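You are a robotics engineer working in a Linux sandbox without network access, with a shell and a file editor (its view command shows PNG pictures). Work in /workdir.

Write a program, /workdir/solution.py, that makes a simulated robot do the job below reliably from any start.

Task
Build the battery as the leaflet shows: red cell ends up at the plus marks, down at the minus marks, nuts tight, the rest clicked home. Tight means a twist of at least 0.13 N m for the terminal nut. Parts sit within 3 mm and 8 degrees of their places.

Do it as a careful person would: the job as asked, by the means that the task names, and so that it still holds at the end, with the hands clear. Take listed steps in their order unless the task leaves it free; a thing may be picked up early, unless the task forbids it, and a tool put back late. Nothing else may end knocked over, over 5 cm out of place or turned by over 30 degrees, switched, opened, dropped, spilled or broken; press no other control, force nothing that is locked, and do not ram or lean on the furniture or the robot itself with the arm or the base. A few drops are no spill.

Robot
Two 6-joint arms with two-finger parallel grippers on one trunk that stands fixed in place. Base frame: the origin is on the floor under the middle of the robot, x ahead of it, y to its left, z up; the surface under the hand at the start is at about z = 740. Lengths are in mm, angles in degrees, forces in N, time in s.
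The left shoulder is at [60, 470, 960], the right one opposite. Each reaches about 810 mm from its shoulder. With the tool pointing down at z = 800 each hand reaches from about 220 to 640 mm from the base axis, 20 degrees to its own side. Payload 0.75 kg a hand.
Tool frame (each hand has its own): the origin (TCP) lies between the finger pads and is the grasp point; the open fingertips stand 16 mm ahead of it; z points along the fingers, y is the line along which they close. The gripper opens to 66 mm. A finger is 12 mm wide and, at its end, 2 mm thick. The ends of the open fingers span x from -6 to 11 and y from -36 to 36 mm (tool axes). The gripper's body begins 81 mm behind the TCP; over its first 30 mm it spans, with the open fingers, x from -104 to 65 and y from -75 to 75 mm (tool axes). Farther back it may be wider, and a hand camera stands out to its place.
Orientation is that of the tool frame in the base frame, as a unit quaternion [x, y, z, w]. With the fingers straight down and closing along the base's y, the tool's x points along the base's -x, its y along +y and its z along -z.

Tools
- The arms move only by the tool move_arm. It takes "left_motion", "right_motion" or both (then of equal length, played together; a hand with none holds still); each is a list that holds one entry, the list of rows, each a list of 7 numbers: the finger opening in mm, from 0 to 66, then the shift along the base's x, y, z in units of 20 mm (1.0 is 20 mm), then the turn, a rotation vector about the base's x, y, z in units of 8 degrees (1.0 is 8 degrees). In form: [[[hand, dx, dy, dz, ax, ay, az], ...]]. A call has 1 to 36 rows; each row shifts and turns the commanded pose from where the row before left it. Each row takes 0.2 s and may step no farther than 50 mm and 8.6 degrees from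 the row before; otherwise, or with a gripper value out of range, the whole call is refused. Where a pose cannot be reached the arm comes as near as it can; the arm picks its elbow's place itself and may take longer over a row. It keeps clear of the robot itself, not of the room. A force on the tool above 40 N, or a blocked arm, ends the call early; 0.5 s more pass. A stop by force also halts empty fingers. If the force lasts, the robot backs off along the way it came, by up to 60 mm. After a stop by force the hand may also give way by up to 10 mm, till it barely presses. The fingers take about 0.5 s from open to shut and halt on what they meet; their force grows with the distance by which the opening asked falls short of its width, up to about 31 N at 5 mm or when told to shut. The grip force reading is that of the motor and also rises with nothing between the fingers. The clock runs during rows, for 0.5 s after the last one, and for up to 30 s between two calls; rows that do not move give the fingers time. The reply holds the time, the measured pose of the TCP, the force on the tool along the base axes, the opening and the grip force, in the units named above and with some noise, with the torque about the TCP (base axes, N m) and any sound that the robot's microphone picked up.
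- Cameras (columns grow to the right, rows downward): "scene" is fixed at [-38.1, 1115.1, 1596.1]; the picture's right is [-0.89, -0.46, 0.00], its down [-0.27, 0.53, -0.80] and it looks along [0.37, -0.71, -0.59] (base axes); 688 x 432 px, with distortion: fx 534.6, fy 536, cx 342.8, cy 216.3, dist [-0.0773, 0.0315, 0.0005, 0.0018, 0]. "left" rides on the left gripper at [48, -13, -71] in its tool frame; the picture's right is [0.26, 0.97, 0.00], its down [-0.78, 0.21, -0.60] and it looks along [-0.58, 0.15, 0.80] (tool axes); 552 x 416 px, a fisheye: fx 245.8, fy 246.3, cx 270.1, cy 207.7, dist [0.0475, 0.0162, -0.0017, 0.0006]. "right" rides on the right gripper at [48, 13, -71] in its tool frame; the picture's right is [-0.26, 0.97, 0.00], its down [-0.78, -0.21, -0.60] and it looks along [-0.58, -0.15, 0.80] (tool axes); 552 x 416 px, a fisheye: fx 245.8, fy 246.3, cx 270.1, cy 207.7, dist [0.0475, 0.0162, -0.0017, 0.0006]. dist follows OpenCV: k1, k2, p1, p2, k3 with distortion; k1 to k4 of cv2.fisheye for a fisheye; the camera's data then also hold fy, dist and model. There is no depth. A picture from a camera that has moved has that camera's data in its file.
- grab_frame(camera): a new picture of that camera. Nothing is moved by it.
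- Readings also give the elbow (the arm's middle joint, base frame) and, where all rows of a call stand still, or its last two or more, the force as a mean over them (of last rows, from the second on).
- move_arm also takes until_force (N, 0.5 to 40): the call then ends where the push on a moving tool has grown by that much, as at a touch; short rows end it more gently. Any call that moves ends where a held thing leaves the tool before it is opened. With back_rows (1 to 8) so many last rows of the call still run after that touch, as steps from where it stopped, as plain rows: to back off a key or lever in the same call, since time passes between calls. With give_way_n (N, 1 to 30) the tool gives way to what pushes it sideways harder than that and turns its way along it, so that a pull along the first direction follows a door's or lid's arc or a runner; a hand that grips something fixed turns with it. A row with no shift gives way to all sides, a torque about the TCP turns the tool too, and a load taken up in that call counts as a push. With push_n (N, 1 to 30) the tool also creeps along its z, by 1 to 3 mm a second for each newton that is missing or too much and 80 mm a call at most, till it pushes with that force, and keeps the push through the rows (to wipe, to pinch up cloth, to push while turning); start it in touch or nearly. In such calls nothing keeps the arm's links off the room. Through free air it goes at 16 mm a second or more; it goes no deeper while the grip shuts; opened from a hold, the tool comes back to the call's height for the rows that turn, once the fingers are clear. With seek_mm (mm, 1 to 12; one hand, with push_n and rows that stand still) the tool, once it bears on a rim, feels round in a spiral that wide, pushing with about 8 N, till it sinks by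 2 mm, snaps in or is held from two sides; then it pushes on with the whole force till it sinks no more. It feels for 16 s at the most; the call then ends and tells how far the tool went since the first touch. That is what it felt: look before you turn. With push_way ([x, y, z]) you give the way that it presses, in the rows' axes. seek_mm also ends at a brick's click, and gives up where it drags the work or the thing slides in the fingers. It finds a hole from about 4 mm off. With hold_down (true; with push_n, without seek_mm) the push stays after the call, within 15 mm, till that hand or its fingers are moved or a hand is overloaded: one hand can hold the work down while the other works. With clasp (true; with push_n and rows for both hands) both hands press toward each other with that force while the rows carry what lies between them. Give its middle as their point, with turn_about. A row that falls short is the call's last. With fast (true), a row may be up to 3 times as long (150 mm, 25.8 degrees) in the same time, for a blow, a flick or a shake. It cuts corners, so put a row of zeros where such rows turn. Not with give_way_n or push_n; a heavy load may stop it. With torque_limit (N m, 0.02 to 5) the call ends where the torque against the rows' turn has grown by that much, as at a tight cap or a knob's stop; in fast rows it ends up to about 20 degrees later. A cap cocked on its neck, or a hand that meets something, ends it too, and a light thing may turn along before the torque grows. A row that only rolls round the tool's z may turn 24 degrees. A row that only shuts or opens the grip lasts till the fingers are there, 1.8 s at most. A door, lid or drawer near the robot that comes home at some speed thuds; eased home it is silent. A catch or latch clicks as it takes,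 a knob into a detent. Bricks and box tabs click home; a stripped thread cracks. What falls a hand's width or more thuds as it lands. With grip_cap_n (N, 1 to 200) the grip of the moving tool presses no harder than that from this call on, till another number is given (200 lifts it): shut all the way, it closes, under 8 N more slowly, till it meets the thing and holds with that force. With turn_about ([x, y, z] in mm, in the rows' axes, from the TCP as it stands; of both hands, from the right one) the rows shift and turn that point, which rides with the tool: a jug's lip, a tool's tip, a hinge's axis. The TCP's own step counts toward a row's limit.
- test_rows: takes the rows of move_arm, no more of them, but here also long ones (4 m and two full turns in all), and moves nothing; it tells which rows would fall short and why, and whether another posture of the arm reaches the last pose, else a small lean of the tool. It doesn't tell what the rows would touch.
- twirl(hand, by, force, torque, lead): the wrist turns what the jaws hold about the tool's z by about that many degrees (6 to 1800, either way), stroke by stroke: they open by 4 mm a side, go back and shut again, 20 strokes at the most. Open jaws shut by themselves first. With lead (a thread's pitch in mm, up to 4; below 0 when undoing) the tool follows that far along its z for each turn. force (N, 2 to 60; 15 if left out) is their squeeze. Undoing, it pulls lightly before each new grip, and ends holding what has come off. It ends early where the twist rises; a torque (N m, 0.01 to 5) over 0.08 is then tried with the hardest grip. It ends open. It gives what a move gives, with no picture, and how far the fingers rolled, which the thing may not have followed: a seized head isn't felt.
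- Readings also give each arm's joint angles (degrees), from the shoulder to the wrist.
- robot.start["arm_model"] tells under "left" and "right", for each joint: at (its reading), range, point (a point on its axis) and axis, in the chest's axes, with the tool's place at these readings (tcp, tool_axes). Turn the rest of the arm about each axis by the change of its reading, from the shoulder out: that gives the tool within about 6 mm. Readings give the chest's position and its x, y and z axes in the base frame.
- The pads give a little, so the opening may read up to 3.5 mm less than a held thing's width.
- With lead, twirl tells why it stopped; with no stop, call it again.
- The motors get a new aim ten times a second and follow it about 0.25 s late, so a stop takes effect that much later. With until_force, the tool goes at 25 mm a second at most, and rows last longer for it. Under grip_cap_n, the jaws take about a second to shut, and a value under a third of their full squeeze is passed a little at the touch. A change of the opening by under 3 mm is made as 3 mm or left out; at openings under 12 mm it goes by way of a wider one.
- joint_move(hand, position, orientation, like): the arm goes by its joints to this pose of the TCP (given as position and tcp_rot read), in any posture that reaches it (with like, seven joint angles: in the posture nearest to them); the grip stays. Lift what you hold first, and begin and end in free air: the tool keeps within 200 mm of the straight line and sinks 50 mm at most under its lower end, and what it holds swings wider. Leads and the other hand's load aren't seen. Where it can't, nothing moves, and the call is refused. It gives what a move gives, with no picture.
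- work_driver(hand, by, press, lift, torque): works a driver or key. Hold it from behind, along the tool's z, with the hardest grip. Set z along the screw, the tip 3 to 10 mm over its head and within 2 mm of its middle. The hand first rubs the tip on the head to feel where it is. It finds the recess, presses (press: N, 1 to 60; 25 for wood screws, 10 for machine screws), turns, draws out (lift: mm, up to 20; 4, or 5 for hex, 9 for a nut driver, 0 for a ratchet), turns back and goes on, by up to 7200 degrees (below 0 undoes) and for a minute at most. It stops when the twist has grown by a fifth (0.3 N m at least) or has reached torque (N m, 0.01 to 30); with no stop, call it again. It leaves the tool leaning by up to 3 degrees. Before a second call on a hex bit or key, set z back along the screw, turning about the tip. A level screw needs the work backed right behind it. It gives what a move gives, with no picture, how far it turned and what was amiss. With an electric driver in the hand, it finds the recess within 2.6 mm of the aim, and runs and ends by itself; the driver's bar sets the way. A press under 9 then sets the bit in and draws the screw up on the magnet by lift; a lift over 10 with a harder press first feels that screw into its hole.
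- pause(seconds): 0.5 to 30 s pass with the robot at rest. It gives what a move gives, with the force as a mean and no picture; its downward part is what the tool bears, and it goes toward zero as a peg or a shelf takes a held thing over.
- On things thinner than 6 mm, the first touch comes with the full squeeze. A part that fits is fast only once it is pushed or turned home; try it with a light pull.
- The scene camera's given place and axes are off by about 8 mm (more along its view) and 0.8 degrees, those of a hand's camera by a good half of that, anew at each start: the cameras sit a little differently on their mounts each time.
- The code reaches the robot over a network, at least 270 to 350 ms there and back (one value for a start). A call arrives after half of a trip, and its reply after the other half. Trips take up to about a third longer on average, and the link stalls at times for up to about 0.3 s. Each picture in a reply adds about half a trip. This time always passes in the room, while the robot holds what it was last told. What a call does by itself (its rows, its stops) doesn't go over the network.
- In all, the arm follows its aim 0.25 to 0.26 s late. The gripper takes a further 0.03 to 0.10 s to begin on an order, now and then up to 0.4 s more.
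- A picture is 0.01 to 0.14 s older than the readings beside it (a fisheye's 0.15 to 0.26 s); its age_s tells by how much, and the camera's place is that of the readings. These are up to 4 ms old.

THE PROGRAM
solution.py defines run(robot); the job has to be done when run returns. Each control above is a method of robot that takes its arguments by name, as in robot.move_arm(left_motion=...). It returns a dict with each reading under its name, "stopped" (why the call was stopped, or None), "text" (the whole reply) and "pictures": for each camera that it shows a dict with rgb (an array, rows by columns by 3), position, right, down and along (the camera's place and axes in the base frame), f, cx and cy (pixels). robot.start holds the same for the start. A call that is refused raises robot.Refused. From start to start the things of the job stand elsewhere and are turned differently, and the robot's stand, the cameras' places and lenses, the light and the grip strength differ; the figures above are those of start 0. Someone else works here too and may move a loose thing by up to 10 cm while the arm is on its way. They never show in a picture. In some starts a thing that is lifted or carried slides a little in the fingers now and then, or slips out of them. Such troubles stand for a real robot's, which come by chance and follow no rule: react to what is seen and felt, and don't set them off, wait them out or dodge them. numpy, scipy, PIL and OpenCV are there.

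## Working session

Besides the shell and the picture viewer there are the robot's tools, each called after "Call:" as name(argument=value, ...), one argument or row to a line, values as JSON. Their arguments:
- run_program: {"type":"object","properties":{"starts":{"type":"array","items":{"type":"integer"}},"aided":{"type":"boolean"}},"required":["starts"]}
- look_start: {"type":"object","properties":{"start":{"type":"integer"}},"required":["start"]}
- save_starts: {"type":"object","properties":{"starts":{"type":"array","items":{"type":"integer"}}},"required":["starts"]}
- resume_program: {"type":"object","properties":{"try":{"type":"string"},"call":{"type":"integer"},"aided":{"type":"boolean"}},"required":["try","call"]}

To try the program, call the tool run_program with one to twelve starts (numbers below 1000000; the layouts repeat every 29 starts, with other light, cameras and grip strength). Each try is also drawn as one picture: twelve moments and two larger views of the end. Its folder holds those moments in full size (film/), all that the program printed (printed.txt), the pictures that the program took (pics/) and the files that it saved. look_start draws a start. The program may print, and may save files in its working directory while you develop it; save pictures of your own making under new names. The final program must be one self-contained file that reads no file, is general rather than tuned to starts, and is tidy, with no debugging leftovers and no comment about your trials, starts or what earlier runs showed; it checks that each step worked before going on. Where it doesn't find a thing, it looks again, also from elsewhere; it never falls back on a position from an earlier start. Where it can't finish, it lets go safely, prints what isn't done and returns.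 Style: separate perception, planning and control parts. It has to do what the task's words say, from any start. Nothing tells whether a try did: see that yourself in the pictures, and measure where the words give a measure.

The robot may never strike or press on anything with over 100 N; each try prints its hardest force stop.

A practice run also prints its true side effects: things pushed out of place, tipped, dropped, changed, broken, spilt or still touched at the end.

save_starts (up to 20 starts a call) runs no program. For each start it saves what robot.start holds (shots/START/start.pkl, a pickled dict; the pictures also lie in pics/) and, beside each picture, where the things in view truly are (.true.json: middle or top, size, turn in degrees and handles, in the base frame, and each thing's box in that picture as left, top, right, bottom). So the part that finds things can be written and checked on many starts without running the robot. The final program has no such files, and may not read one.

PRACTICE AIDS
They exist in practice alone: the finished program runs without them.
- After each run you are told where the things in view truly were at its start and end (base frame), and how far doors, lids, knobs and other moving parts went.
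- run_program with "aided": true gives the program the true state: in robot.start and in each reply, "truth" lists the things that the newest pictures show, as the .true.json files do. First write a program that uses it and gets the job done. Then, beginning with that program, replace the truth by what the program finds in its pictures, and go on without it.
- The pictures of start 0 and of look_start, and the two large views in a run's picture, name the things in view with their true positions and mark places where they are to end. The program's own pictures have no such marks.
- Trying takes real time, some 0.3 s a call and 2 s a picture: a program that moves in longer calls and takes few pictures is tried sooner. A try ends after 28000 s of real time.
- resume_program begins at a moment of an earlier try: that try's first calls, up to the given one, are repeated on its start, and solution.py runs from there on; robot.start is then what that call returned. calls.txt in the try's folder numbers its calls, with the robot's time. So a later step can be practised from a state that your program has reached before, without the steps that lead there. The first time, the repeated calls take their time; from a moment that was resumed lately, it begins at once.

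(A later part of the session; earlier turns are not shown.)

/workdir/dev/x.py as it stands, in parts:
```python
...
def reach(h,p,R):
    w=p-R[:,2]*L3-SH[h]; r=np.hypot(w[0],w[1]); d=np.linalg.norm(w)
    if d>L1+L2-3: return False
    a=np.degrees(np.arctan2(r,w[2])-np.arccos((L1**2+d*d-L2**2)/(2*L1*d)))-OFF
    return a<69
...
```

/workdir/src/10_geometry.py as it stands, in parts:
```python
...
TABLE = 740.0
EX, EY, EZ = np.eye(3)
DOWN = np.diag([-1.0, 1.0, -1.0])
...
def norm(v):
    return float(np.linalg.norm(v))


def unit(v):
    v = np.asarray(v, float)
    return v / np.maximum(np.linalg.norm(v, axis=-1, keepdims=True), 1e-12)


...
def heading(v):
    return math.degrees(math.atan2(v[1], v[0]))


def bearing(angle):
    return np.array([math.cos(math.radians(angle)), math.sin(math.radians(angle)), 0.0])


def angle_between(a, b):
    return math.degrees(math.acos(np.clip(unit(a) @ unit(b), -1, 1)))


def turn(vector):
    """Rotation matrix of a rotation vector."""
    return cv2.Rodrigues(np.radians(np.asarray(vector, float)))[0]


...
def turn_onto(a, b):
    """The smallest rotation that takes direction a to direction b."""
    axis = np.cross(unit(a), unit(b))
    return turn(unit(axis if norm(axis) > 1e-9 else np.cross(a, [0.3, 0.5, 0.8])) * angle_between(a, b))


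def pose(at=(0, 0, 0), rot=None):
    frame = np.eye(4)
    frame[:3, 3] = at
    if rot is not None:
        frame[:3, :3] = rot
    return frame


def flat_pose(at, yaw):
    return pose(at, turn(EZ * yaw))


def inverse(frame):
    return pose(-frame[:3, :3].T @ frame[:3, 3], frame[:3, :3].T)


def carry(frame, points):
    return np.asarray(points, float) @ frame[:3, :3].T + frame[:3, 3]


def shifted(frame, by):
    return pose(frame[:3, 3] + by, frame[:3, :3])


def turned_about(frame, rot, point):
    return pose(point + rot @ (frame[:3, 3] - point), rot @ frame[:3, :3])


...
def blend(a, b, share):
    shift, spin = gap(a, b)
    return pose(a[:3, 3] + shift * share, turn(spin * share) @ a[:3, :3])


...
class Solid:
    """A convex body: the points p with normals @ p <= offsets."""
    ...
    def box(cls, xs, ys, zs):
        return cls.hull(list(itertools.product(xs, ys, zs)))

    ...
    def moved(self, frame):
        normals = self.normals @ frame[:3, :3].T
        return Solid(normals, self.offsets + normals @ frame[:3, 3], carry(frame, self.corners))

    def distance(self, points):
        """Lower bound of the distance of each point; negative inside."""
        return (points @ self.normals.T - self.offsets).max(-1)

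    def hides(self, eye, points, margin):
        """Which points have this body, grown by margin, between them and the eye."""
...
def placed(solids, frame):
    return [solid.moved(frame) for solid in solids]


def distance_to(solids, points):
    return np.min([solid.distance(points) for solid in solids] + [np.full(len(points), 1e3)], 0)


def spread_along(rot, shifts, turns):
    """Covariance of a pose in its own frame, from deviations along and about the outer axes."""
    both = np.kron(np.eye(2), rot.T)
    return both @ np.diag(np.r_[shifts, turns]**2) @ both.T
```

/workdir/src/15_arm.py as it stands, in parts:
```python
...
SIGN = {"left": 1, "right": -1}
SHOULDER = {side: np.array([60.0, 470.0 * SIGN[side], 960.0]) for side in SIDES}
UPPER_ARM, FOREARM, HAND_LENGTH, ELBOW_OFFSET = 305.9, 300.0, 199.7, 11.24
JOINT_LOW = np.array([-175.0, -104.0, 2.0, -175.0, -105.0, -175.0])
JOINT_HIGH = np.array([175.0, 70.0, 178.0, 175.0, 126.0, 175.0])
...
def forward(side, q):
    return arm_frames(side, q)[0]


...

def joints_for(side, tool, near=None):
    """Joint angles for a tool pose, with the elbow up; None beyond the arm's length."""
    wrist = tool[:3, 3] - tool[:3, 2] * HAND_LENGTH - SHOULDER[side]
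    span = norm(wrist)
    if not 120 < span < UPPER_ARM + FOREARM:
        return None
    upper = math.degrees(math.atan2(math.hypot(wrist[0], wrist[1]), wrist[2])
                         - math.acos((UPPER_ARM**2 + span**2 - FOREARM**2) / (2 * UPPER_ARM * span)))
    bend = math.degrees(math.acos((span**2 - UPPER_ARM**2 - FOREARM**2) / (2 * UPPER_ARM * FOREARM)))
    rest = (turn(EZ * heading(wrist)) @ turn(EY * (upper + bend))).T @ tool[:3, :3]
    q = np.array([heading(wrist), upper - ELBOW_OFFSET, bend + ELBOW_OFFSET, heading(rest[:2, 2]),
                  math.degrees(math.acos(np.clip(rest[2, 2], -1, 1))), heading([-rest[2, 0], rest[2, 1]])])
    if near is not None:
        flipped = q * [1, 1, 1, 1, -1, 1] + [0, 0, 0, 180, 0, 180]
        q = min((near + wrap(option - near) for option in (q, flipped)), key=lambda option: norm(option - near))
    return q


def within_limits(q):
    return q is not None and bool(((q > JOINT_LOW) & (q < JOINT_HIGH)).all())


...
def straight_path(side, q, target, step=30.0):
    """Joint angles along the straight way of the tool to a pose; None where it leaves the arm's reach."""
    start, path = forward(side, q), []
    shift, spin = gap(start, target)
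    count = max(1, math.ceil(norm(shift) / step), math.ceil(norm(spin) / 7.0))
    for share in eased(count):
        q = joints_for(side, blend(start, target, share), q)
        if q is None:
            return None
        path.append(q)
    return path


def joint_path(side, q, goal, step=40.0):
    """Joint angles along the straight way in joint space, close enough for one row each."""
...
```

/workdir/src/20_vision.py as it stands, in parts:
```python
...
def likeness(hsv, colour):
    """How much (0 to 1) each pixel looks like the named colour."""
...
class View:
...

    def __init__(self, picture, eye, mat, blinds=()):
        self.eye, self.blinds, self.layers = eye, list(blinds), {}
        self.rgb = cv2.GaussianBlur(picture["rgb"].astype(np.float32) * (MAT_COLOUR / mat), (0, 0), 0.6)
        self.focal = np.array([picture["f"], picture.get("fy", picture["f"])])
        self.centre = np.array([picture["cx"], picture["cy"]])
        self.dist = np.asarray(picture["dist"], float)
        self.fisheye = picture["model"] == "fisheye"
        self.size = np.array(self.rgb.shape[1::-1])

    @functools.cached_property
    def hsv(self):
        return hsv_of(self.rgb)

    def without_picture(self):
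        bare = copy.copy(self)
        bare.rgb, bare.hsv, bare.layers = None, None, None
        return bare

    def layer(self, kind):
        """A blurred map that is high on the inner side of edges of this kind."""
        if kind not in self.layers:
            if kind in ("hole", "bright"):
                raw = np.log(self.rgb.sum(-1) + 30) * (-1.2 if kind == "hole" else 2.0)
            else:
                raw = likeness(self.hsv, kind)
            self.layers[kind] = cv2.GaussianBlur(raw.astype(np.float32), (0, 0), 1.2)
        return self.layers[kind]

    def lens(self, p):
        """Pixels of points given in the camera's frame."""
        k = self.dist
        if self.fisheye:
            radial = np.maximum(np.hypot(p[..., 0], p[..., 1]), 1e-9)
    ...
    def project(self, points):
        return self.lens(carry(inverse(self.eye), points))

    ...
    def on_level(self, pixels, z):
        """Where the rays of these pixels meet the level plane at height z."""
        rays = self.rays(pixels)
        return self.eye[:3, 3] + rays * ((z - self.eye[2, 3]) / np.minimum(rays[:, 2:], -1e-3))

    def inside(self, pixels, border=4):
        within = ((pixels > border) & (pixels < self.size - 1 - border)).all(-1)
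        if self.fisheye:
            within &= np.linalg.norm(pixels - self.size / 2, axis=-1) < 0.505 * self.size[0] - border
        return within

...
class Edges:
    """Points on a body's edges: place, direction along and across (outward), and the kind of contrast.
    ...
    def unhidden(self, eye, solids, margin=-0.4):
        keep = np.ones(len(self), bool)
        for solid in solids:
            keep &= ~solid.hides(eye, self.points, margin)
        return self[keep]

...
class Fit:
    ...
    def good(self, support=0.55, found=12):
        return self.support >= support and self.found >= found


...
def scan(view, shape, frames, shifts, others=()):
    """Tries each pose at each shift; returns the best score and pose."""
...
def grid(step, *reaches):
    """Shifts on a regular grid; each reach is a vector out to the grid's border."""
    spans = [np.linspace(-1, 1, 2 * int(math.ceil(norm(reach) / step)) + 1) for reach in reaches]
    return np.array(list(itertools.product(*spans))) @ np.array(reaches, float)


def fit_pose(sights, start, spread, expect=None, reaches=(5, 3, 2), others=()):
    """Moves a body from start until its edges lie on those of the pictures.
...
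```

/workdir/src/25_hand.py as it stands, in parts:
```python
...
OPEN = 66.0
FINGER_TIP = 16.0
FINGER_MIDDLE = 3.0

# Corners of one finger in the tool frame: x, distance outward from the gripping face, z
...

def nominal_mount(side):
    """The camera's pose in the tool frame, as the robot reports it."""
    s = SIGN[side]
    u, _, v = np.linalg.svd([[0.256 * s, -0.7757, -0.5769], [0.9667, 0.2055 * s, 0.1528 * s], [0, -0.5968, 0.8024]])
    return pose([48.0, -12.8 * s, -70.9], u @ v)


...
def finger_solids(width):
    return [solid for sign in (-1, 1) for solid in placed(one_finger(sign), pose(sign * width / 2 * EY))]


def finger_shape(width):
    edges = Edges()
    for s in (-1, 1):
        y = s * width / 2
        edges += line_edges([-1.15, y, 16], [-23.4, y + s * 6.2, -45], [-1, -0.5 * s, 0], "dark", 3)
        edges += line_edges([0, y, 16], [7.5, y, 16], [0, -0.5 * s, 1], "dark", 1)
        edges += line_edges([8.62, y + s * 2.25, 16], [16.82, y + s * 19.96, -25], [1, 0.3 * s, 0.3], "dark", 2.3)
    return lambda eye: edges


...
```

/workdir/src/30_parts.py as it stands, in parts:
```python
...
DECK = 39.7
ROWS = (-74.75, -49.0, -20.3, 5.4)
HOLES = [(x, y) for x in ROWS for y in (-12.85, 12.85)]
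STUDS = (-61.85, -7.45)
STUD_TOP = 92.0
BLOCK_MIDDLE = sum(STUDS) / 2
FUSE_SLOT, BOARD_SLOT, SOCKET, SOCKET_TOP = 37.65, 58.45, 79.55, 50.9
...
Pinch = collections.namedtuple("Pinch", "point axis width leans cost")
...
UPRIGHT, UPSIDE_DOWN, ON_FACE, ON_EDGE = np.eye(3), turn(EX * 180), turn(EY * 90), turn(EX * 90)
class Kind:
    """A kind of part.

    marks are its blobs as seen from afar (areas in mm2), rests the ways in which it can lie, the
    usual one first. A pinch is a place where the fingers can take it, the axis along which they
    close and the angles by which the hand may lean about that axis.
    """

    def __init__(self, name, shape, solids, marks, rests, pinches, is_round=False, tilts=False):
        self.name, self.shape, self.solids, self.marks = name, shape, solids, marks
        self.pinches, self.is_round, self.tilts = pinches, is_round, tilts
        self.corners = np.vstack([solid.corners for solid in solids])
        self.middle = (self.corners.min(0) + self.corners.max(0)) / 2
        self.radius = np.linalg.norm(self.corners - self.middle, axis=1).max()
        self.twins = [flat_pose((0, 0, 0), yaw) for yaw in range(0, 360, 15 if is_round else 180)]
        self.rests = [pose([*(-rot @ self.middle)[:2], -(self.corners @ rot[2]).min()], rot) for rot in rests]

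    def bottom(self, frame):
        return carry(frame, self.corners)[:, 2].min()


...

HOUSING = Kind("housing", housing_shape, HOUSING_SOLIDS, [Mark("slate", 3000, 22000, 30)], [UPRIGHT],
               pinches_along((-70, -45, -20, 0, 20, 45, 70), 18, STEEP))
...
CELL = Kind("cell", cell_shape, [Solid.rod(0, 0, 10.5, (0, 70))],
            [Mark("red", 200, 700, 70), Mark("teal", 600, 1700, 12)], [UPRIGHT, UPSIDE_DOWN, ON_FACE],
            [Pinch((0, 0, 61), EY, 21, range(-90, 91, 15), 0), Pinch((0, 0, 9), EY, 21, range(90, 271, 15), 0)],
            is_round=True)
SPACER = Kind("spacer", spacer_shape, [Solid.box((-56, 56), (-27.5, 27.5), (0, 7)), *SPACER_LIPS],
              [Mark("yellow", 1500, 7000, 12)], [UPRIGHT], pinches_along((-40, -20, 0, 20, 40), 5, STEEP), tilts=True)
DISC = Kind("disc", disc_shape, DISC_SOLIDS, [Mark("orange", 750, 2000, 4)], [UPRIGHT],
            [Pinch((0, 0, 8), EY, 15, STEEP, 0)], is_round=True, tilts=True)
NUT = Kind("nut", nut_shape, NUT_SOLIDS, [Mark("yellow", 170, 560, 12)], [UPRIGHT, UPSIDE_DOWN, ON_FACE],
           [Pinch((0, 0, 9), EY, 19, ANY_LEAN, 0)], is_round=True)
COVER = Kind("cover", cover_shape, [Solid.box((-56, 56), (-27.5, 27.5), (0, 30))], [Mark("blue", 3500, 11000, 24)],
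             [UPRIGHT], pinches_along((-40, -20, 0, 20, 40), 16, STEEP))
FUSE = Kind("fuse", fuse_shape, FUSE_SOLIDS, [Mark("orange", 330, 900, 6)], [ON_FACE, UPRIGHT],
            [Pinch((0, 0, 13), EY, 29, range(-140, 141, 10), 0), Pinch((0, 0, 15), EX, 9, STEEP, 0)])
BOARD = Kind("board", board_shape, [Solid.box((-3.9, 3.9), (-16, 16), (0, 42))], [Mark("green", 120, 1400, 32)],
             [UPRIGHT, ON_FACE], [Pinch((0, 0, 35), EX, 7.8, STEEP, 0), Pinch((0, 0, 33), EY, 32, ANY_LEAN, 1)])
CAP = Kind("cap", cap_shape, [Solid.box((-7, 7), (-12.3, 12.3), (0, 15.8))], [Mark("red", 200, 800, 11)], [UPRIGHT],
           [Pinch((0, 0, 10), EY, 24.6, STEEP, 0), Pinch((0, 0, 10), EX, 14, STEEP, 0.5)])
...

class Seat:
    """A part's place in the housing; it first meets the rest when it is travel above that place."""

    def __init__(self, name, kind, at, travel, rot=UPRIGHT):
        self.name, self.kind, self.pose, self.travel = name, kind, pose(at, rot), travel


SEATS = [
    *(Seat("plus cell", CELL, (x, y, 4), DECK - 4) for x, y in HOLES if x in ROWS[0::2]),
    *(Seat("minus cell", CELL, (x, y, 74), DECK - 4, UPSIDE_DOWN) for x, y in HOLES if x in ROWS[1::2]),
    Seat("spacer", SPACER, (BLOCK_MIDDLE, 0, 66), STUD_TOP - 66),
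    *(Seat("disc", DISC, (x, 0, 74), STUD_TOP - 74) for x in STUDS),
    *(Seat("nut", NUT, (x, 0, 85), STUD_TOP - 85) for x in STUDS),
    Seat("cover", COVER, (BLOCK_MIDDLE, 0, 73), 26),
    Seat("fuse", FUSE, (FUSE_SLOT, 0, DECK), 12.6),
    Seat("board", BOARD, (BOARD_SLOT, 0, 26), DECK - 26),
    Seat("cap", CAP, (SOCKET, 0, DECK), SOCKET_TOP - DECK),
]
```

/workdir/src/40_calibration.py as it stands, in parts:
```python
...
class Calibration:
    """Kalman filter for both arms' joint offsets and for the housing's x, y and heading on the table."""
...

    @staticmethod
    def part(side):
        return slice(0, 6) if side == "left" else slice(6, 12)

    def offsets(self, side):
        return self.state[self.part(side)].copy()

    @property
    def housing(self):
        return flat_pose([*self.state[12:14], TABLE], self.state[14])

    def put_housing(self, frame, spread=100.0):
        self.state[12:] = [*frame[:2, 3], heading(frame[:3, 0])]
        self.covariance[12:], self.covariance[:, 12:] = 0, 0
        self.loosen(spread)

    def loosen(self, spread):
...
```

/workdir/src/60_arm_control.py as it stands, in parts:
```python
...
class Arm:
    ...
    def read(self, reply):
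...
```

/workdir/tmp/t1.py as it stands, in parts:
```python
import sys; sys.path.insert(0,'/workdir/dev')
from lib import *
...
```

```bash
cd /workdir; python - <<'E'
p='src/10_geometry.py'; s=open(p).read()
old=s[s.index("def spread_along("):]
s=s.replace(old,'''def spread_about(frame, point, shifts, turns):
    """Covariance of a pose in its own frame, from deviations along the outer axes and about a point."""
    swing = np.eye(6)
    swing[:3, 3:] = np.radians(np.cross(np.eye(3), frame[:3, 3] - point)).T
    swing = np.kron(np.eye(2), frame[:3, :3].T) @ swing
    return swing @ np.diag(np.r_[shifts, turns]**2.0) @ swing.T


''')
open(p,'w').write(s)

p='src/15_arm.py'; s=open(p).read()
s=s.replace('''JOINT_LOW =''','''LONGEST_SPAN = 601.0
JOINT_LOW =''')
s=s.replace('''def joints_for(side, tool, near=None):
    """Joint angles for a tool pose, with the elbow up; None beyond the arm's length."""
    wrist = tool[:3, 3] - tool[:3, 2] * HAND_LENGTH - SHOULDER[side]
    span = norm(wrist)
    if not 120 < span < UPPER_ARM + FOREARM:
        return None
''','''def wrist_of(side, tool):
    """From the shoulder to the wrist."""
    return tool[:3, 3] - tool[:3, 2] * HAND_LENGTH - SHOULDER[side]


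def within_reach(side, tool):
    """The pose itself, or drawn level toward the shoulder until the arm can take it."""
    wrist = wrist_of(side, tool)
    excess = norm(wrist[:2]) - math.sqrt(LONGEST_SPAN**2 - wrist[2]**2)
    return shifted(tool, -max(excess, 0) * bearing(heading(wrist)))


def joints_for(side, tool, near=None):
    """Joint angles for a tool pose, with the elbow up and, if given, nearest to other angles."""
    wrist = wrist_of(side, tool)
    span = np.clip(norm(wrist), 50, UPPER_ARM + FOREARM - 1e-3)
''')
s=s.replace("return q is not None and bool(","return bool(")
s=s.replace('''    """Joint angles along the straight way of the tool to a pose; None where it leaves the arm's reach."""''','''    """Joint angles along the straight way of the tool to a pose."""''')
s=s.replace('''        q = joints_for(side, blend(start, target, share), q)
        if q is None:
            return None
''','''        q = joints_for(side, within_reach(side, blend(start, target, share)), q)
''')
open(p,'w').write(s)

p='src/25_hand.py'; s=open(p).read()
s=s.replace('''FINGER_TIP = 16.0
FINGER_MIDDLE = 3.0
''','''TIP = np.array([3.7, 0.0, 16.0])
''')
s=s.replace('''

def nominal_mount(''','''# The finger rail, the two cameras and the wrist, as spans in x, y and z
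HAND_BOXES = [((-25, 25), (-75, 75), (-111, -81)), ((-104, -25), (-22, 22), (-125, -81)),
              ((20, 65), (-30, 30), (-95, -62)), ((-35, 35), (-40, 40), (-215, -111))]
HAND_BODY = [Solid.box(*spans) for spans in HAND_BOXES]


def nominal_mount(''',1)
s=s.replace('''def finger_shape(''','''@functools.cache
def hand_points(width):
    """Points all over the fingers and on the front and sides of the hand's body."""
    points = []
    for sign, back in itertools.product((-1, 1), (0, 5, 11, 19, 29, 41, 55, 68)):
        xs = (-1.2 - 0.365 * back, 8.6 + 0.2 * back + 0.4 * max(back - 41, 0) * (back < 60) + 5 * (back > 60))
        inner, outer = 0.1 * back, min(2.3 + 0.43 * back, 28)
        points += [(x, sign * (width / 2 + out), 16 - back) for out in (inner, outer)
                   for x in np.linspace(*xs, 3 + back // 25)]
    for xs, ys, zs in HAND_BOXES:
        front = itertools.product(*(np.linspace(*span, 2 + int(span[1] - span[0]) // 20) for span in (xs, ys)))
        points += [(x, y, zs[1]) for x, y in front] + list(itertools.product(xs, ys, (zs[0], sum(zs) / 2)))
    return np.array(points, float)


def finger_shape(''')
open(p,'w').write(s)

p='src/30_parts.py'; s=open(p).read()
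s=s.replace('''    marks are its blobs as seen from afar (areas in mm2), rests the ways in which it can lie, the
    usual one first. A pinch is a place where the fingers can take it, the axis along which they
    close and the angles by which the hand may lean about that axis.''','''    marks are its blobs as seen from afar (areas in mm2). rests are the ways in which it may be
    found, the usual one first, each with the cost of putting it down that way. A pinch is a place
    where the fingers can take it, the axis along which they close and the angles by which the hand
    may lean about that axis.''')
s=s.replace('''        self.rests = [pose([*(-rot @ self.middle)[:2], -(self.corners @ rot[2]).min()], rot) for rot in rests]
''','''        self.rests = [(pose([*(-rot @ self.middle)[:2], -(self.corners @ rot[2]).min()], rot), cost)
                      for rot, cost in rests]
''')
s=s.replace("[UPRIGHT, UPSIDE_DOWN, ON_FACE],\n            [Pinch((0, 0, 61)","[(UPRIGHT, 0), (UPSIDE_DOWN, 0), (ON_FACE, 20)],\n            [Pinch((0, 0, 61)")
s=s.replace("[UPRIGHT, UPSIDE_DOWN, ON_FACE],\n           [Pinch((0, 0, 9)","[(UPRIGHT, 0), (UPSIDE_DOWN, 6), (ON_FACE, 6)],\n           [Pinch((0, 0, 9)")
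s=s.replace("[ON_FACE, UPRIGHT]","[(ON_FACE, 0), (UPRIGHT, math.inf)]").replace("[UPRIGHT, ON_FACE]","[(UPRIGHT, 20), (ON_FACE, 0)]").replace("[UPRIGHT]","[(UPRIGHT, 0)]")
open(p,'w').write(s)
E
cat > src/45_survey.py <<'E'
# ======================================================================================
# PERCEPTION 5: what lies where on the table, and where there is room
# ======================================================================================

TABLE_X, TABLE_Y = (185.0, 800.0), (-640.0, 680.0)
TALLEST = 105
# Nothing of a colour stands higher than this above the table
COLOUR_HEIGHTS = {"teal": 76, "red": 76, "green": 46, "yellow": 38, "blue": 33, "orange": 26, "white": 16, "mat": 0}
Blob = collections.namedtuple("Blob", "colour pixel size on_mat whole")


class Glance:
    """What is kept of a picture: its coloured blobs and, for each pixel, how high the thing there can be."""

    def __init__(self, view, known=()):
        masks = {colour: (likeness(view.hsv, colour) > 0.5).astype(np.uint8) for colour in [*COLOUR_HEIGHTS, "slate"]}
        heights = np.full(view.rgb.shape[:2], TALLEST, np.uint8)
        for colour, height in COLOUR_HEIGHTS.items():
            heights[masks[colour] > 0] = height
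        self.heights = cv2.dilate(cv2.medianBlur(heights, 5), np.ones((3, 3), np.uint8))
        hidden = cv2.morphologyEx((view.hsv[2] < 0.24).astype(np.uint8), cv2.MORPH_OPEN, np.ones((13, 13), np.uint8))
        self.blobs = [blob for colour, mask in masks.items() if colour not in ("white", "mat")
                      for blob in self.find_blobs(colour, mask, masks["mat"], hidden)]
        if self.blobs and known:
            floor = view.on_level([blob.pixel for blob in self.blobs], TABLE)
            behind = np.any([solid.hides(view.eye[:3, 3], floor, 4) for solid in known], 0)
            self.blobs = list(itertools.compress(self.blobs, ~behind))
        self.view = view.without_picture()

    @staticmethod
    def find_blobs(colour, mask, mat, hidden):
        if colour == "slate":
            mask = cv2.morphologyEx(mask, cv2.MORPH_OPEN, np.ones((2, 2), np.uint8))
        joined = cv2.morphologyEx(mask, cv2.MORPH_CLOSE, np.ones((5, 5) if colour == "slate" else (3, 3), np.uint8))
        count, labels, stats, middles = cv2.connectedComponentsWithStats(joined)
        for label in range(1, count):
            x, y, w, h, size = stats[label]
            if size >= 14:
                window = np.s_[max(y - 6, 0):y + h + 6, max(x - 6, 0):x + w + 6]
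                blob = (labels[window] == label).astype(np.uint8)
                rim = cv2.dilate(blob, np.ones((11, 11), np.uint8)) > blob
                cut = min(x, y) < 2 or x + w > mask.shape[1] - 2 or y + h > mask.shape[0] - 2
                yield Blob(colour, middles[label], size, mat[window][rim].mean() > 0.1,
                           not cut and hidden[window][rim].mean() < 0.06)

    def shows_free(self, points):
        pixels = self.view.project(points)
        columns, rows = np.clip(np.round(pixels).astype(int), 0, self.view.size - 1).T
        return self.view.inside(pixels) & (points[:, 2] - TABLE > self.heights[rows, columns])

    def spots(self, mark):
        """Each blob that suits a mark, with its place and the uncertainty of that."""
        for blob in self.blobs:
            if blob.colour == mark.colour:
                at = self.view.on_level([blob.pixel], TABLE + mark.height)[0]
                ray = at - self.view.eye[:3, 3]
                area = blob.size * (norm(ray) / self.view.focal[0])**2
                if (TABLE_X[0] < at[0] < TABLE_X[1] and TABLE_Y[0] < at[1] < TABLE_Y[1] and -ray[2] > 0.45 * norm(ray)
                        and mark.least * (1 if blob.whole else 0.4) < area < mark.most):
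                    yield blob, at, (4 + 0.02 * norm(ray)**2 / -ray[2] + 0.1 * math.sqrt(area)) * (2 - blob.whole)


class Table:
    """All glances at the table so far."""

    def __init__(self):
        self.glances = []

    def free(self, points):
        """Which points some picture shows to be in free air."""
        free = points[:, 2] - TABLE > TALLEST
        for glance in reversed(self.glances):
            if free.all():
                break
            free[~free] = glance.shows_free(points[~free])
        return free

    def candidates(self, kind):
        """Places where such a part seems to lie, with how well the pictures agree on each, best first."""
        found = []
        for rank, mark in enumerate(kind.marks):
            spots = sorted(((spread, index, blob, at) for index, glance in enumerate(self.glances)
                            for blob, at, spread in glance.spots(mark)), key=lambda spot: spot[0])
            while spots:
                near = [norm(at - spots[0][3]) < spots[0][0] + spread for spread, _, _, at in spots]
                group = list(itertools.compress(spots, near))
                spots = [spot for spot, taken in zip(spots, near) if not taken]
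                at = np.average([spot[3] for spot in group], 0, [spot[0]**-2 for spot in group])
                seen = {spot[1] for spot in group}
                against = [index for index, glance in enumerate(self.glances)
                           if index not in seen and glance.shows_free(at[None] - mark.height * 0.4 * EZ)[0]]
                votes = min(len(seen), 3) + any(spot[2].on_mat for spot in group) - 1.5 * rank
                found.append((votes - min(len(against), 3), at))
        return sorted(found, key=lambda candidate: -candidate[0])

    def forget(self, kind, at, radius):
        for glance, mark in itertools.product(self.glances, kind.marks):
            gone = [id(blob) for blob, place, spread in glance.spots(mark) if norm((place - at)[:2]) < radius + spread]
            glance.blobs = [blob for blob in glance.blobs if id(blob) not in gone]


E
cat > src/48_scene.py <<'E'
# ======================================================================================
# PERCEPTION 6: exact poses of parts on the table, in the hand and in the housing
# ======================================================================================

VIEW_SPREAD = np.diag([1.5, 1.5, 1.5, 0.7, 0.7, 0.7])**2


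def merit(fit):
    return fit.support + 0.001 * min(fit.found, 100)


def find_part(view, kind, spot, reach=16.0):
    """The best fit of a part around a spot of the table, however it rests."""
    step = 2.0 + kind.radius / 60
    shifts = grid(step, reach * EX, reach * EY)
    fits = []
    for rest, _ in kind.rests:
        period = 1 if kind.is_round and abs(rest[2, 2]) > 0.5 else 360
        period = 180 if period == 360 and len(kind.twins) == 2 and abs(rest[2, 2]) > 0.5 else period
        frames = [flat_pose([*spot[:2], TABLE + lift], yaw) @ rest for lift in ((0, 12) if kind.tilts else (0,))
                  for yaw in np.arange(0, period, min(12, 350 / kind.radius))]
        starts = [scan(view, kind.shape, frames, shifts)[1]]
        if kind.tilts:
            middle = carry(starts[0], kind.middle)
            frames = [turned_about(starts[0], turn(bearing(way) * tilt), middle)
                      for way in range(0, 360, 45) for tilt in (10, 20)]
            starts.append(scan(view, kind.shape, frames, grid(2, 4 * EX, 4 * EY, 4 * EZ))[1])
        for start in starts:
            tilt = 10 if kind.tilts else 2.5
            spread = spread_about(start, carry(start, kind.middle), (10, 10, 8), (tilt, tilt, 10))
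            fits.append(fit_pose([(view, kind.shape)], start, spread, reaches=(8, 5, 3, 2)))
    return max(fits, key=merit)


def refit(view, kind, fit):
    """Takes one more view of a part that is thought to lie still."""
    start = scan(view, kind.shape, [fit.pose], grid(1.5, 6 * EX, 6 * EY))[1]
    return fit_pose([(view, kind.shape)], start, fit.covariance + VIEW_SPREAD, fit.pose)


def levelled(kind, fit):
    """The pose set straight if the part seems to rest on a level surface, and on the table if near that."""
    frame, middle = fit.pose, carry(fit.pose, kind.middle)
    up = max((sign * axis for axis in frame[:3, :3].T for sign in (-1, 1)), key=lambda axis: axis[2])
    if kind.is_round and abs(frame[2, 2]) < 0.1:
        return turned_about(frame, turn_onto(frame[:3, 2], frame[:3, 2] * [1, 1, 0]), middle)
    return turned_about(frame, turn_onto(up, EZ), middle) if angle_between(up, EZ) < 5 else frame


def fit_in_hand(view, tool, load):
    """The pose of a held part in the tool's frame. Between the pads it can only slide and swing."""
    shape, expect = load.kind.shape, tool @ load.pose
    spread = spread_about(load.pose, TIP, (1.5, 0.3, 1.5), (1.2, 2.5, 0.8))
    fit = fit_pose([(view, shape)], expect, spread)
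    if not fit.good(0.7):
        frames = [tool @ turned_about(load.pose, turn(EY * swing), TIP) for swing in range(-30, 31, 6)]
        start = scan(view, shape, frames, grid(1.5, 10 * tool[:3, 0], 10 * tool[:3, 2]))[1]
        spread = spread_about(load.pose, TIP, (5, 0.4, 5), (4, 15, 1.5))
        fit = max(fit, fit_pose([(view, shape)], start, spread, expect), key=merit)
    fit.pose = inverse(tool) @ fit.pose
    return fit


class Scene:
    """What is known: the table, the motors' offsets, the housing's pose and the parts in it."""

    def __init__(self):
        self.table, self.calibration = Table(), Calibration()
        self.fitted, self.laid = [], []

    @property
    def housing(self):
        return self.calibration.housing

    def bodies(self):
        return [(HOUSING, pose())] + [(seat.kind, seat.pose) for seat in self.fitted]

    def assembly_solids(self):
        return [solid for kind, frame in self.bodies() for solid in placed(kind.solids, self.housing @ frame)]

    def laid_solids(self):
        return [solid for kind, frame in self.laid for solid in placed(kind.solids, frame)]

    def assembly_shape(self, eye):
        solids = [placed(kind.solids, frame) for kind, frame in self.bodies()]
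        edges = Edges()
        for index, (kind, frame) in enumerate(self.bodies()):
            others = itertools.chain(*solids[:index], *solids[index + 1:])
            edges += kind.shape(carry(inverse(frame), eye)).moved(frame).unhidden(eye, others, 0.7)
        return edges

    def fit_housing(self, view, reach=0.0, swing=0.0, others=()):
        """Fits the housing with the parts in it, within so many mm and degrees of where it was."""
        start = self.housing
        if reach:
            frames = [start @ flat_pose((0, 0, 0), yaw) for yaw in np.arange(-swing, swing + 1, 4)]
            start = scan(view, self.assembly_shape, frames, grid(2.5, reach * EX, reach * EY), others)[1]
        shift, spin = np.sqrt(self.calibration.doubt(view.side)) + [2.0, 0.7]
        spread = [shift + 3, shift + 3, shift, spin, spin, spin + 3]
        return fit_pose([(view, self.assembly_shape)], start, spread, reaches=(8, 5, 3, 2), others=others)


E
python - <<'E'
p='/workdir/src/40_calibration.py'; s=open(p).read()
s=s.replace('''    @property
    def housing(self):''','''    def doubt(self, side):
        """Rough variances of the hand's place and turn."""
        variances = self.covariance.diagonal()[self.part(side)]
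        return np.array([60 * variances[1:3].sum(), variances[3:5].mean()])

    @property
    def housing(self):''')
open(p,'w').write(s.rstrip()+"\n\n\n")
p='/workdir/src/20_vision.py'; s=open(p).read()
s=s.replace('''    def __init__(self, picture, eye, mat, blinds=()):
        self.eye, self.blinds, self.layers = eye, list(blinds), {}''','''    def __init__(self, picture, eye, mat, blinds=(), side=None, motors=None):
        self.eye, self.blinds, self.layers = eye, list(blinds), {}
        self.side, self.motors = side, motors''')
open(p,'w').write(s)
E
cat > src/50_planning.py <<'E'
# ======================================================================================
# PLANNING 1: holds, stances and routes of the hands
# ======================================================================================

SAFE_HEIGHT = TALLEST + 12
MEETING_POINT = np.array([370.0, 0.0, 975.0])
PASS_COST, PUT_DOWN_COST = 5.0, 10.0
OTHER = {"left": "right", "right": "left"}

Hold = collections.namedtuple("Hold", "tool width cost")
Stance = collections.namedtuple("Stance", "cost side hold tool opening")
Passing = collections.namedtuple("Passing", "cost frame hold")
NO_STANCE = Stance(math.inf, None, None, None, None)


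def cheapest(options, default=NO_STANCE):
    return min(options, key=lambda option: option.cost, default=default)


def tips_at(point, rot):
    return pose(point - rot @ TIP, rot)


@functools.cache
def holds_of(kind):
    """The tool's poses in a part's frame from which it can take the part."""
    holds = []
    for pinch in kind.pinches:
        for lean, roll in itertools.product(pinch.leans, (0, 180) if len(kind.twins) == 1 else (0,)):
            rot = turn(pinch.axis * lean) @ turn_onto(EY, pinch.axis) @ DOWN @ turn(EZ * roll)
            tool = tips_at(pinch.point + rot[:, 2] * (4 - 2.5 * abs(math.sin(math.radians(2 * lean)))), rot)
            body = [solid.distance(carry(inverse(tool), kind.corners)).min() for solid in HAND_BODY]
            if min(body) > 6:
                holds.append(Hold(tool, pinch.width, pinch.cost))
    return holds


def strain(side, tool):
    """How awkward a pose is for an arm; infinite if it cannot take the pose and lift from it."""
    span = max(norm(wrist_of(side, tool) + lift * EZ) for lift in (0, 35))
    if span > LONGEST_SPAN - 3:
        return math.inf
    q = joints_for(side, tool)
    if not within_limits(q + 4) or not within_limits(q - 4) or q[4] < 12 or span < 200:
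        return math.inf
    return (0.05 * max(span - 540, 0) + 0.02 * max(300 - span, 0) + 0.1 * max(30 - q[4], 0)
            + 0.02 * max(abs(q[3]) - 60, 0) + 0.004 * abs(q[5]))


class Room:
    """Tells how crowded the hand would be: by known solids, and by what the pictures do not show to be free."""

    def __init__(self, table, solids, own=()):
        self.table, self.solids, self.own = table, list(solids), list(own)

    def blocked(self, points):
        unknown = np.flatnonzero(points[:, 2] < TABLE + TALLEST)
        unknown = unknown[distance_to(self.solids + self.own, points[unknown]) > 3]
        blocked = np.zeros(len(points), bool)
        blocked[unknown] = ~self.table.free(points[unknown] + 2 * EZ)
        return blocked

    def crowding(self, tools, opening):
        hand = hand_points(round(opening))
        points = np.concatenate([carry(tool, hand) for tool in tools])
        clearance = np.minimum(distance_to(self.solids, points), points[:, 2] - TABLE + 2).reshape(len(tools), -1)
        clearance = (clearance - 0.06 * (TIP[2] - hand[:, 2])).min(1)
        cost = np.where(clearance < 0, math.inf, 0.7 * np.maximum(3 - clearance, 0))
        possible = np.repeat(clearance >= 0, len(hand))
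        blocked = np.zeros(len(points))
        blocked[possible] = self.blocked(points[possible])
        return cost + 0.8 * blocked.reshape(len(tools), -1).sum(1)


def best_stance(side, hold, frames, room, spares):
    """The best way for an arm to have a hold on a part at one of these poses, its fingers open by a spare."""
    tools = [tool for tool in (frame @ hold.tool for frame in frames) if tool[2, 2] < -0.45 and abs(tool[2, 1]) < 0.45]
    costs = np.array([strain(side, tool) + 0.04 * angle_between(tool[:3, 2], -EZ) + hold.cost for tool in tools])
    tools, costs = list(itertools.compress(tools, costs < math.inf)), costs[costs < math.inf]
    options = []
    for rank, spare in enumerate(spares if tools else ()):
        opening = min(hold.width + spare, OPEN)
        totals = costs + room.crowding(tools, opening) + rank
        options.append(Stance(totals.min(), side, hold, tools[totals.argmin()], opening))
    return cheapest(options)


def twins_at(kind, frame):
    return [frame @ twin for twin in kind.twins]


def hands_clash(first, second):
    """Whether two hands with these holds on one part come too near each other, open or shut."""
    for (one, other), spare in itertools.product(((first, second), (second, first)), (0, 12)):
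        points = carry(inverse(other.tool) @ one.tool, hand_points(round(one.width + spare)))
        if (distance_to(finger_solids(other.width), points).min() < 1.5 or distance_to(HAND_BODY, points).min() < 15):
            return True
    return False


def best_meeting(side, kind, hold, other_hold):
    """The best pose in the air at which the other hand can take a part over, and its hold."""
    options = []
    for twin in kind.twins[::3] if kind.is_round else kind.twins:
        second = other_hold._replace(tool=twin @ other_hold.tool)
        ways = hold.tool[:3, 2], second.tool[:3, 2]
        if angle_between(*ways) < 115 or hands_clash(hold, second):
            continue
        middle = (hold.tool[:3, 3] + second.tool[:3, 3]) / 2
        for roll in range(0, 360, 30):
            rot = turn(EY * roll) @ turn_onto(ways[0] - ways[1], -SIGN[side] * EY)
            frame = pose(MEETING_POINT - rot @ middle, rot)
            cost = 0.02 * (180 - angle_between(*ways))
            for who, tool in ((side, frame @ hold.tool), (OTHER[side], frame @ second.tool)):
                cost += strain(who, tool) + 3 * max(tool[2, 2], 0) + 0.02 * kind.radius * abs(tool[2, 0])
            options.append(Passing(cost, frame, second))
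    return cheapest(options, Passing(math.inf, None, None))


class Ways:
    """The ways on to a seat from a hold: straight there, or through the other hand."""

    def __init__(self, seat, housing, room):
        self.seat, self.room = seat, room
        self.frames = twins_at(seat.kind, shifted(housing @ seat.pose, seat.release * EZ))
        self.ends = {side: sorted((self.direct(side, hold) for hold in holds_of(seat.kind)), key=lambda end: end.cost)
                     for side in SIDES}

    def direct(self, side, hold):
        lean = angle_between((self.frames[0] @ hold.tool)[:3, 2], -EZ)
        if lean > self.seat.most_lean:
            return NO_STANCE
        stance = best_stance(side, hold, self.frames, self.room, (6,))
        return stance._replace(cost=stance.cost + 0.04 * lean)

    def passing(self, side, hold):
        options = []
        for end in self.ends[OTHER[side]][:3]:
            if end.cost < math.inf:
                meeting = best_meeting(side, self.seat.kind, hold, end.hold)
                options.append(meeting._replace(cost=meeting.cost + end.cost + PASS_COST))
        return cheapest(options, Passing(math.inf, None, None))

    def cost(self, side, hold):
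        direct = self.direct(side, hold).cost
        if direct < PASS_COST:
            return direct
        return min(direct, self.passing(side, hold).cost, PUT_DOWN_COST + put_down_cost(self.seat.kind, hold))


def put_down_cost(kind, hold):
    """The cost of the best rest in which a hand with this hold can put a part on the table."""
    return min([cost for rest, cost in kind.rests for twin in kind.twins
                if (rest @ twin @ hold.tool)[2, 2] < -0.69 and abs((rest @ twin @ hold.tool)[2, 1]) < 0.1] + [math.inf])


def plan_pick(kind, frame, room, onward):
    """The best stance for taking a part; onward(side, hold) is the cost of what follows."""
    stances = [best_stance(side, hold, twins_at(kind, frame), room, (14, 9))
               for side in SIDES for hold in holds_of(kind)]
    best = NO_STANCE
    for stance in sorted(stances, key=lambda stance: stance.cost):
        if stance.cost < best.cost:
            best = cheapest([best, stance._replace(cost=stance.cost + onward(stance.side, stance.hold))])
    return best


def raised(side, tool, outline):
    """The pose lifted until the hand and its load clear everything on the table."""
    return within_reach(side, shifted(tool, max(TABLE + SAFE_HEIGHT - carry(tool, outline)[:, 2].min(), 0) * EZ))


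def plan_route(side, q, target, outline):
    """Joint angles up to the safe height, across and straight down to a pose."""
    start, path = forward(side, q), [q]
    if raised(side, start, outline)[2, 3] > start[2, 3] + 3:
        path += straight_path(side, q, raised(side, start, outline), 25)
    above = raised(side, target, outline)
    for q in joint_path(side, path[-1], joints_for(side, above)):
        path.append(joints_for(side, raised(side, forward(side, q), outline), q))
    if above[2, 3] > target[2, 3] + 0.5:
        path += straight_path(side, path[-1], target, 25)
    return path[1:]


def plan_view(side, mount, q, target, outline, unlike=None, distance=185.0):
    """A safe pose from which the hand's camera sees a point, if wanted from another side than before."""
    options = []
    for lean, roll, slant in itertools.product((0, 15, 30, 45), range(0, 360, 45), (18, 28)):
        rot = turn(EZ * heading(target - SHOULDER[side])) @ turn(-EY * lean) @ DOWN @ turn(EZ * roll)
        ray = rot @ turn(-EY * slant) @ unit([0, 0.1 * SIGN[side], 1])
        if ray[2] > -0.5:
            continue
        tool = pose(target - ray * distance - rot @ mount[:3, 3], rot)
        back = max(TABLE + SAFE_HEIGHT - carry(tool, outline)[:, 2].min(), 0) / -ray[2]
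        tool = shifted(tool, -ray * back)
        cost = (0.3 * strain(side, tool) + 0.02 * back + 0.05 * max(angle_between(ray, -EZ) - 22, 0) + 0.01 * lean
                + 0.004 * np.abs(joints_for(side, tool) - q).max() + 0.02 * slant)
        if unlike is not None:
            cost += 0.12 * max(40 - angle_between(ray, target - unlike), 0)
        options.append(Stance(cost, side, None, tool, OPEN))
    return cheapest(options)


E
python - <<'E'
p='/workdir/src/30_parts.py'; s=open(p).read()
old=s[s.index("class Seat:"):]
s=s.replace(old,'''class Seat:
    """A part's place in the housing.

    The part first meets the rest when it is travel above that place, is let go release above it
    and is pushed home with push newtons, by a hand that leans most_lean at the most.
    """

    def __init__(self, name, kind, at, travel, push, rot=UPRIGHT, release=0, most_lean=45):
        self.name, self.kind, self.pose = name, kind, pose(at, rot)
        self.travel, self.push, self.release, self.most_lean = travel, push, release, most_lean


SEATS = [
    *(Seat("plus cell", CELL, (x, y, 4), DECK - 4, 0, release=14) for x, y in HOLES if x in ROWS[0::2]),
    *(Seat("minus cell", CELL, (x, y, 74), DECK - 4, 0, UPSIDE_DOWN, 14) for x, y in HOLES if x in ROWS[1::2]),
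    Seat("spacer", SPACER, (BLOCK_MIDDLE, 0, 66), STUD_TOP - 66, 20),
    *(Seat("disc", DISC, (x, 0, 74), STUD_TOP - 74, 10) for x in STUDS),
    *(Seat("nut", NUT, (x, 0, 85), STUD_TOP - 85, 0, most_lean=4) for x in STUDS),
    Seat("cover", COVER, (BLOCK_MIDDLE, 0, 73), 26, 20),
    Seat("fuse", FUSE, (FUSE_SLOT, 0, DECK), 12.6, 20, most_lean=56),
    Seat("board", BOARD, (BOARD_SLOT, 0, 26), DECK - 26, 20),
    Seat("cap", CAP, (SOCKET, 0, DECK), SOCKET_TOP - DECK, 20),
]


''')
open(p,'w').write(s)
E
cat > tmp/t2.py <<'E'
import sys; sys.path.insert(0,'/workdir/dev')
from lib import *
sc=Scene(); sc.calibration.put_housing(flat_pose([270,-35,740],-90))
class T:
    def free(s,p): return np.ones(len(p),bool)
print(len(hand_points(20)))
for seat in SEATS:
    t=time.time(); room=Room(T(),sc.assembly_solids()); w=Ways(seat,sc.housing,room); t1=time.time()-t
    k=seat.kind; out=[]
    for at in ([400,300,740],[640,-150,740]):
        F=flat_pose(at,40)@k.rests[0][0]; s=plan_pick(k,F,Room(T(),sc.assembly_solids(),placed(k.solids,F)),w.cost)
        out.append('%.1f %s lean %.0f d %.1f p %.1f'%(s.cost,s.side,angle_between(s.tool[:3,2],-EZ),w.direct(s.side,s.hold).cost,w.passing(s.side,s.hold).cost) if s.cost<1e9 else 'none')
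    print(seat.name,len(holds_of(k)),[['%.1f'%e.cost for e in w.ends[s][:3]] for s in SIDES],out,'%.1f %.1fs'%(t1,time.time()-t))
    sc.fitted.append(seat)
E
python tmp/t2.py
```

```text
258
plus cell 26 [['0.0', '1.2', '1.3'], ['1.1', '1.4', '1.6']] ['0.0 left lean 0 d 0.0 p inf', '5.1 right lean 30 d 2.7 p inf'] 0.1 0.3s
plus cell 26 [['0.3', '1.4', '1.5'], ['1.3', '1.6', '1.7']] ['0.3 left lean 0 d 0.3 p inf', '4.9 right lean 30 d 2.6 p inf'] 0.1 0.3s
plus cell 26 [['0.0', '1.2', '1.6'], ['0.2', '1.4', '1.4']] ['0.1 left lean 0 d 0.0 p inf', '5.1 right lean 30 d 2.8 p inf'] 0.1 0.3s
plus cell 26 [['0.5', '1.5', '1.6'], ['0.1', '1.3', '1.6']] ['0.6 left lean 0 d 0.5 p inf', '5.0 right lean 30 d 2.7 p inf'] 0.1 0.3s
minus cell 26 [['0.2', '1.4', '1.4'], ['0.0', '1.2', '1.7']] ['7.9 left lean 0 d inf p 7.8', '10.2 right lean 45 d inf p 8.0'] 0.1 1.8s
minus cell 26 [['0.1', '1.3', '1.8'], ['0.5', '1.5', '1.5']] ['8.3 left lean 0 d inf p 8.3', '10.1 right lean 45 d inf p 7.9'] 0.1 1.8s
minus cell 26 [['1.2', '1.4', '1.6'], ['0.0', '1.2', '1.2']] ['7.9 left lean 0 d inf p 7.8', '11.2 right lean 45 d inf p 9.0'] 0.1 1.9s
minus cell 26 [['1.3', '1.6', '1.8'], ['0.3', '1.4', '1.5']] ['8.1 left lean 0 d inf p 8.1', '11.2 right lean 45 d inf p 9.0'] 0.1 1.8s
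spacer 63 [['0.1', '0.9', '0.9'], ['0.1', '0.9', '0.9']] ['0.4 left lean 0 d 0.1 p inf', '5.4 right lean 30 d 3.0 p inf'] 0.1 0.3s
disc 13 [['0.0', '0.8', '0.9'], ['0.7', '0.8', '1.2']] ['0.0 left lean 0 d 0.0 p inf', '4.8 right lean 30 d 2.6 p inf'] 0.2 0.7s
disc 13 [['0.8', '0.8', '1.2'], ['0.0', '0.8', '0.8']] ['0.8 left lean 0 d 0.8 p inf', '4.9 right lean 30 d 2.7 p inf'] 0.2 0.8s
nut 24 [['0.0', 'inf', 'inf'], ['0.8', 'inf', 'inf']] ['0.0 left lean 0 d 0.0 p inf', '12.2 right lean 30 d inf p inf'] 0.0 0.4s
nut 24 [['0.9', 'inf', 'inf'], ['0.0', 'inf', 'inf']] ['0.9 left lean 0 d 0.9 p inf', '12.2 right lean 30 d inf p inf'] 0.0 0.4s
cover 60 [['0.1', '0.9', '0.9'], ['0.1', '0.9', '0.9']] ['0.4 left lean 0 d 0.1 p inf', '5.1 right lean 30 d 2.8 p inf'] 0.1 0.5s
fuse 42 [['inf', 'inf', 'inf'], ['1.9', '2.3', '2.4']] ['10.6 left lean 0 d inf p inf', '13.2 right lean 30 d inf p inf'] 0.1 0.1s
board 37 [['4.1', '4.6', '5.6'], ['0.2', '1.1', '1.1']] ['4.6 left lean 10 d 4.1 p inf', '7.9 right lean 30 d 4.5 p inf'] 0.1 0.2s
cap 26 [['3.6', '4.8', 'inf'], ['0.1', '1.0', '1.4']] ['4.4 left lean 10 d 3.6 p inf', '6.0 right lean 30 d 3.6 p inf'] 0.0 0.2s
```

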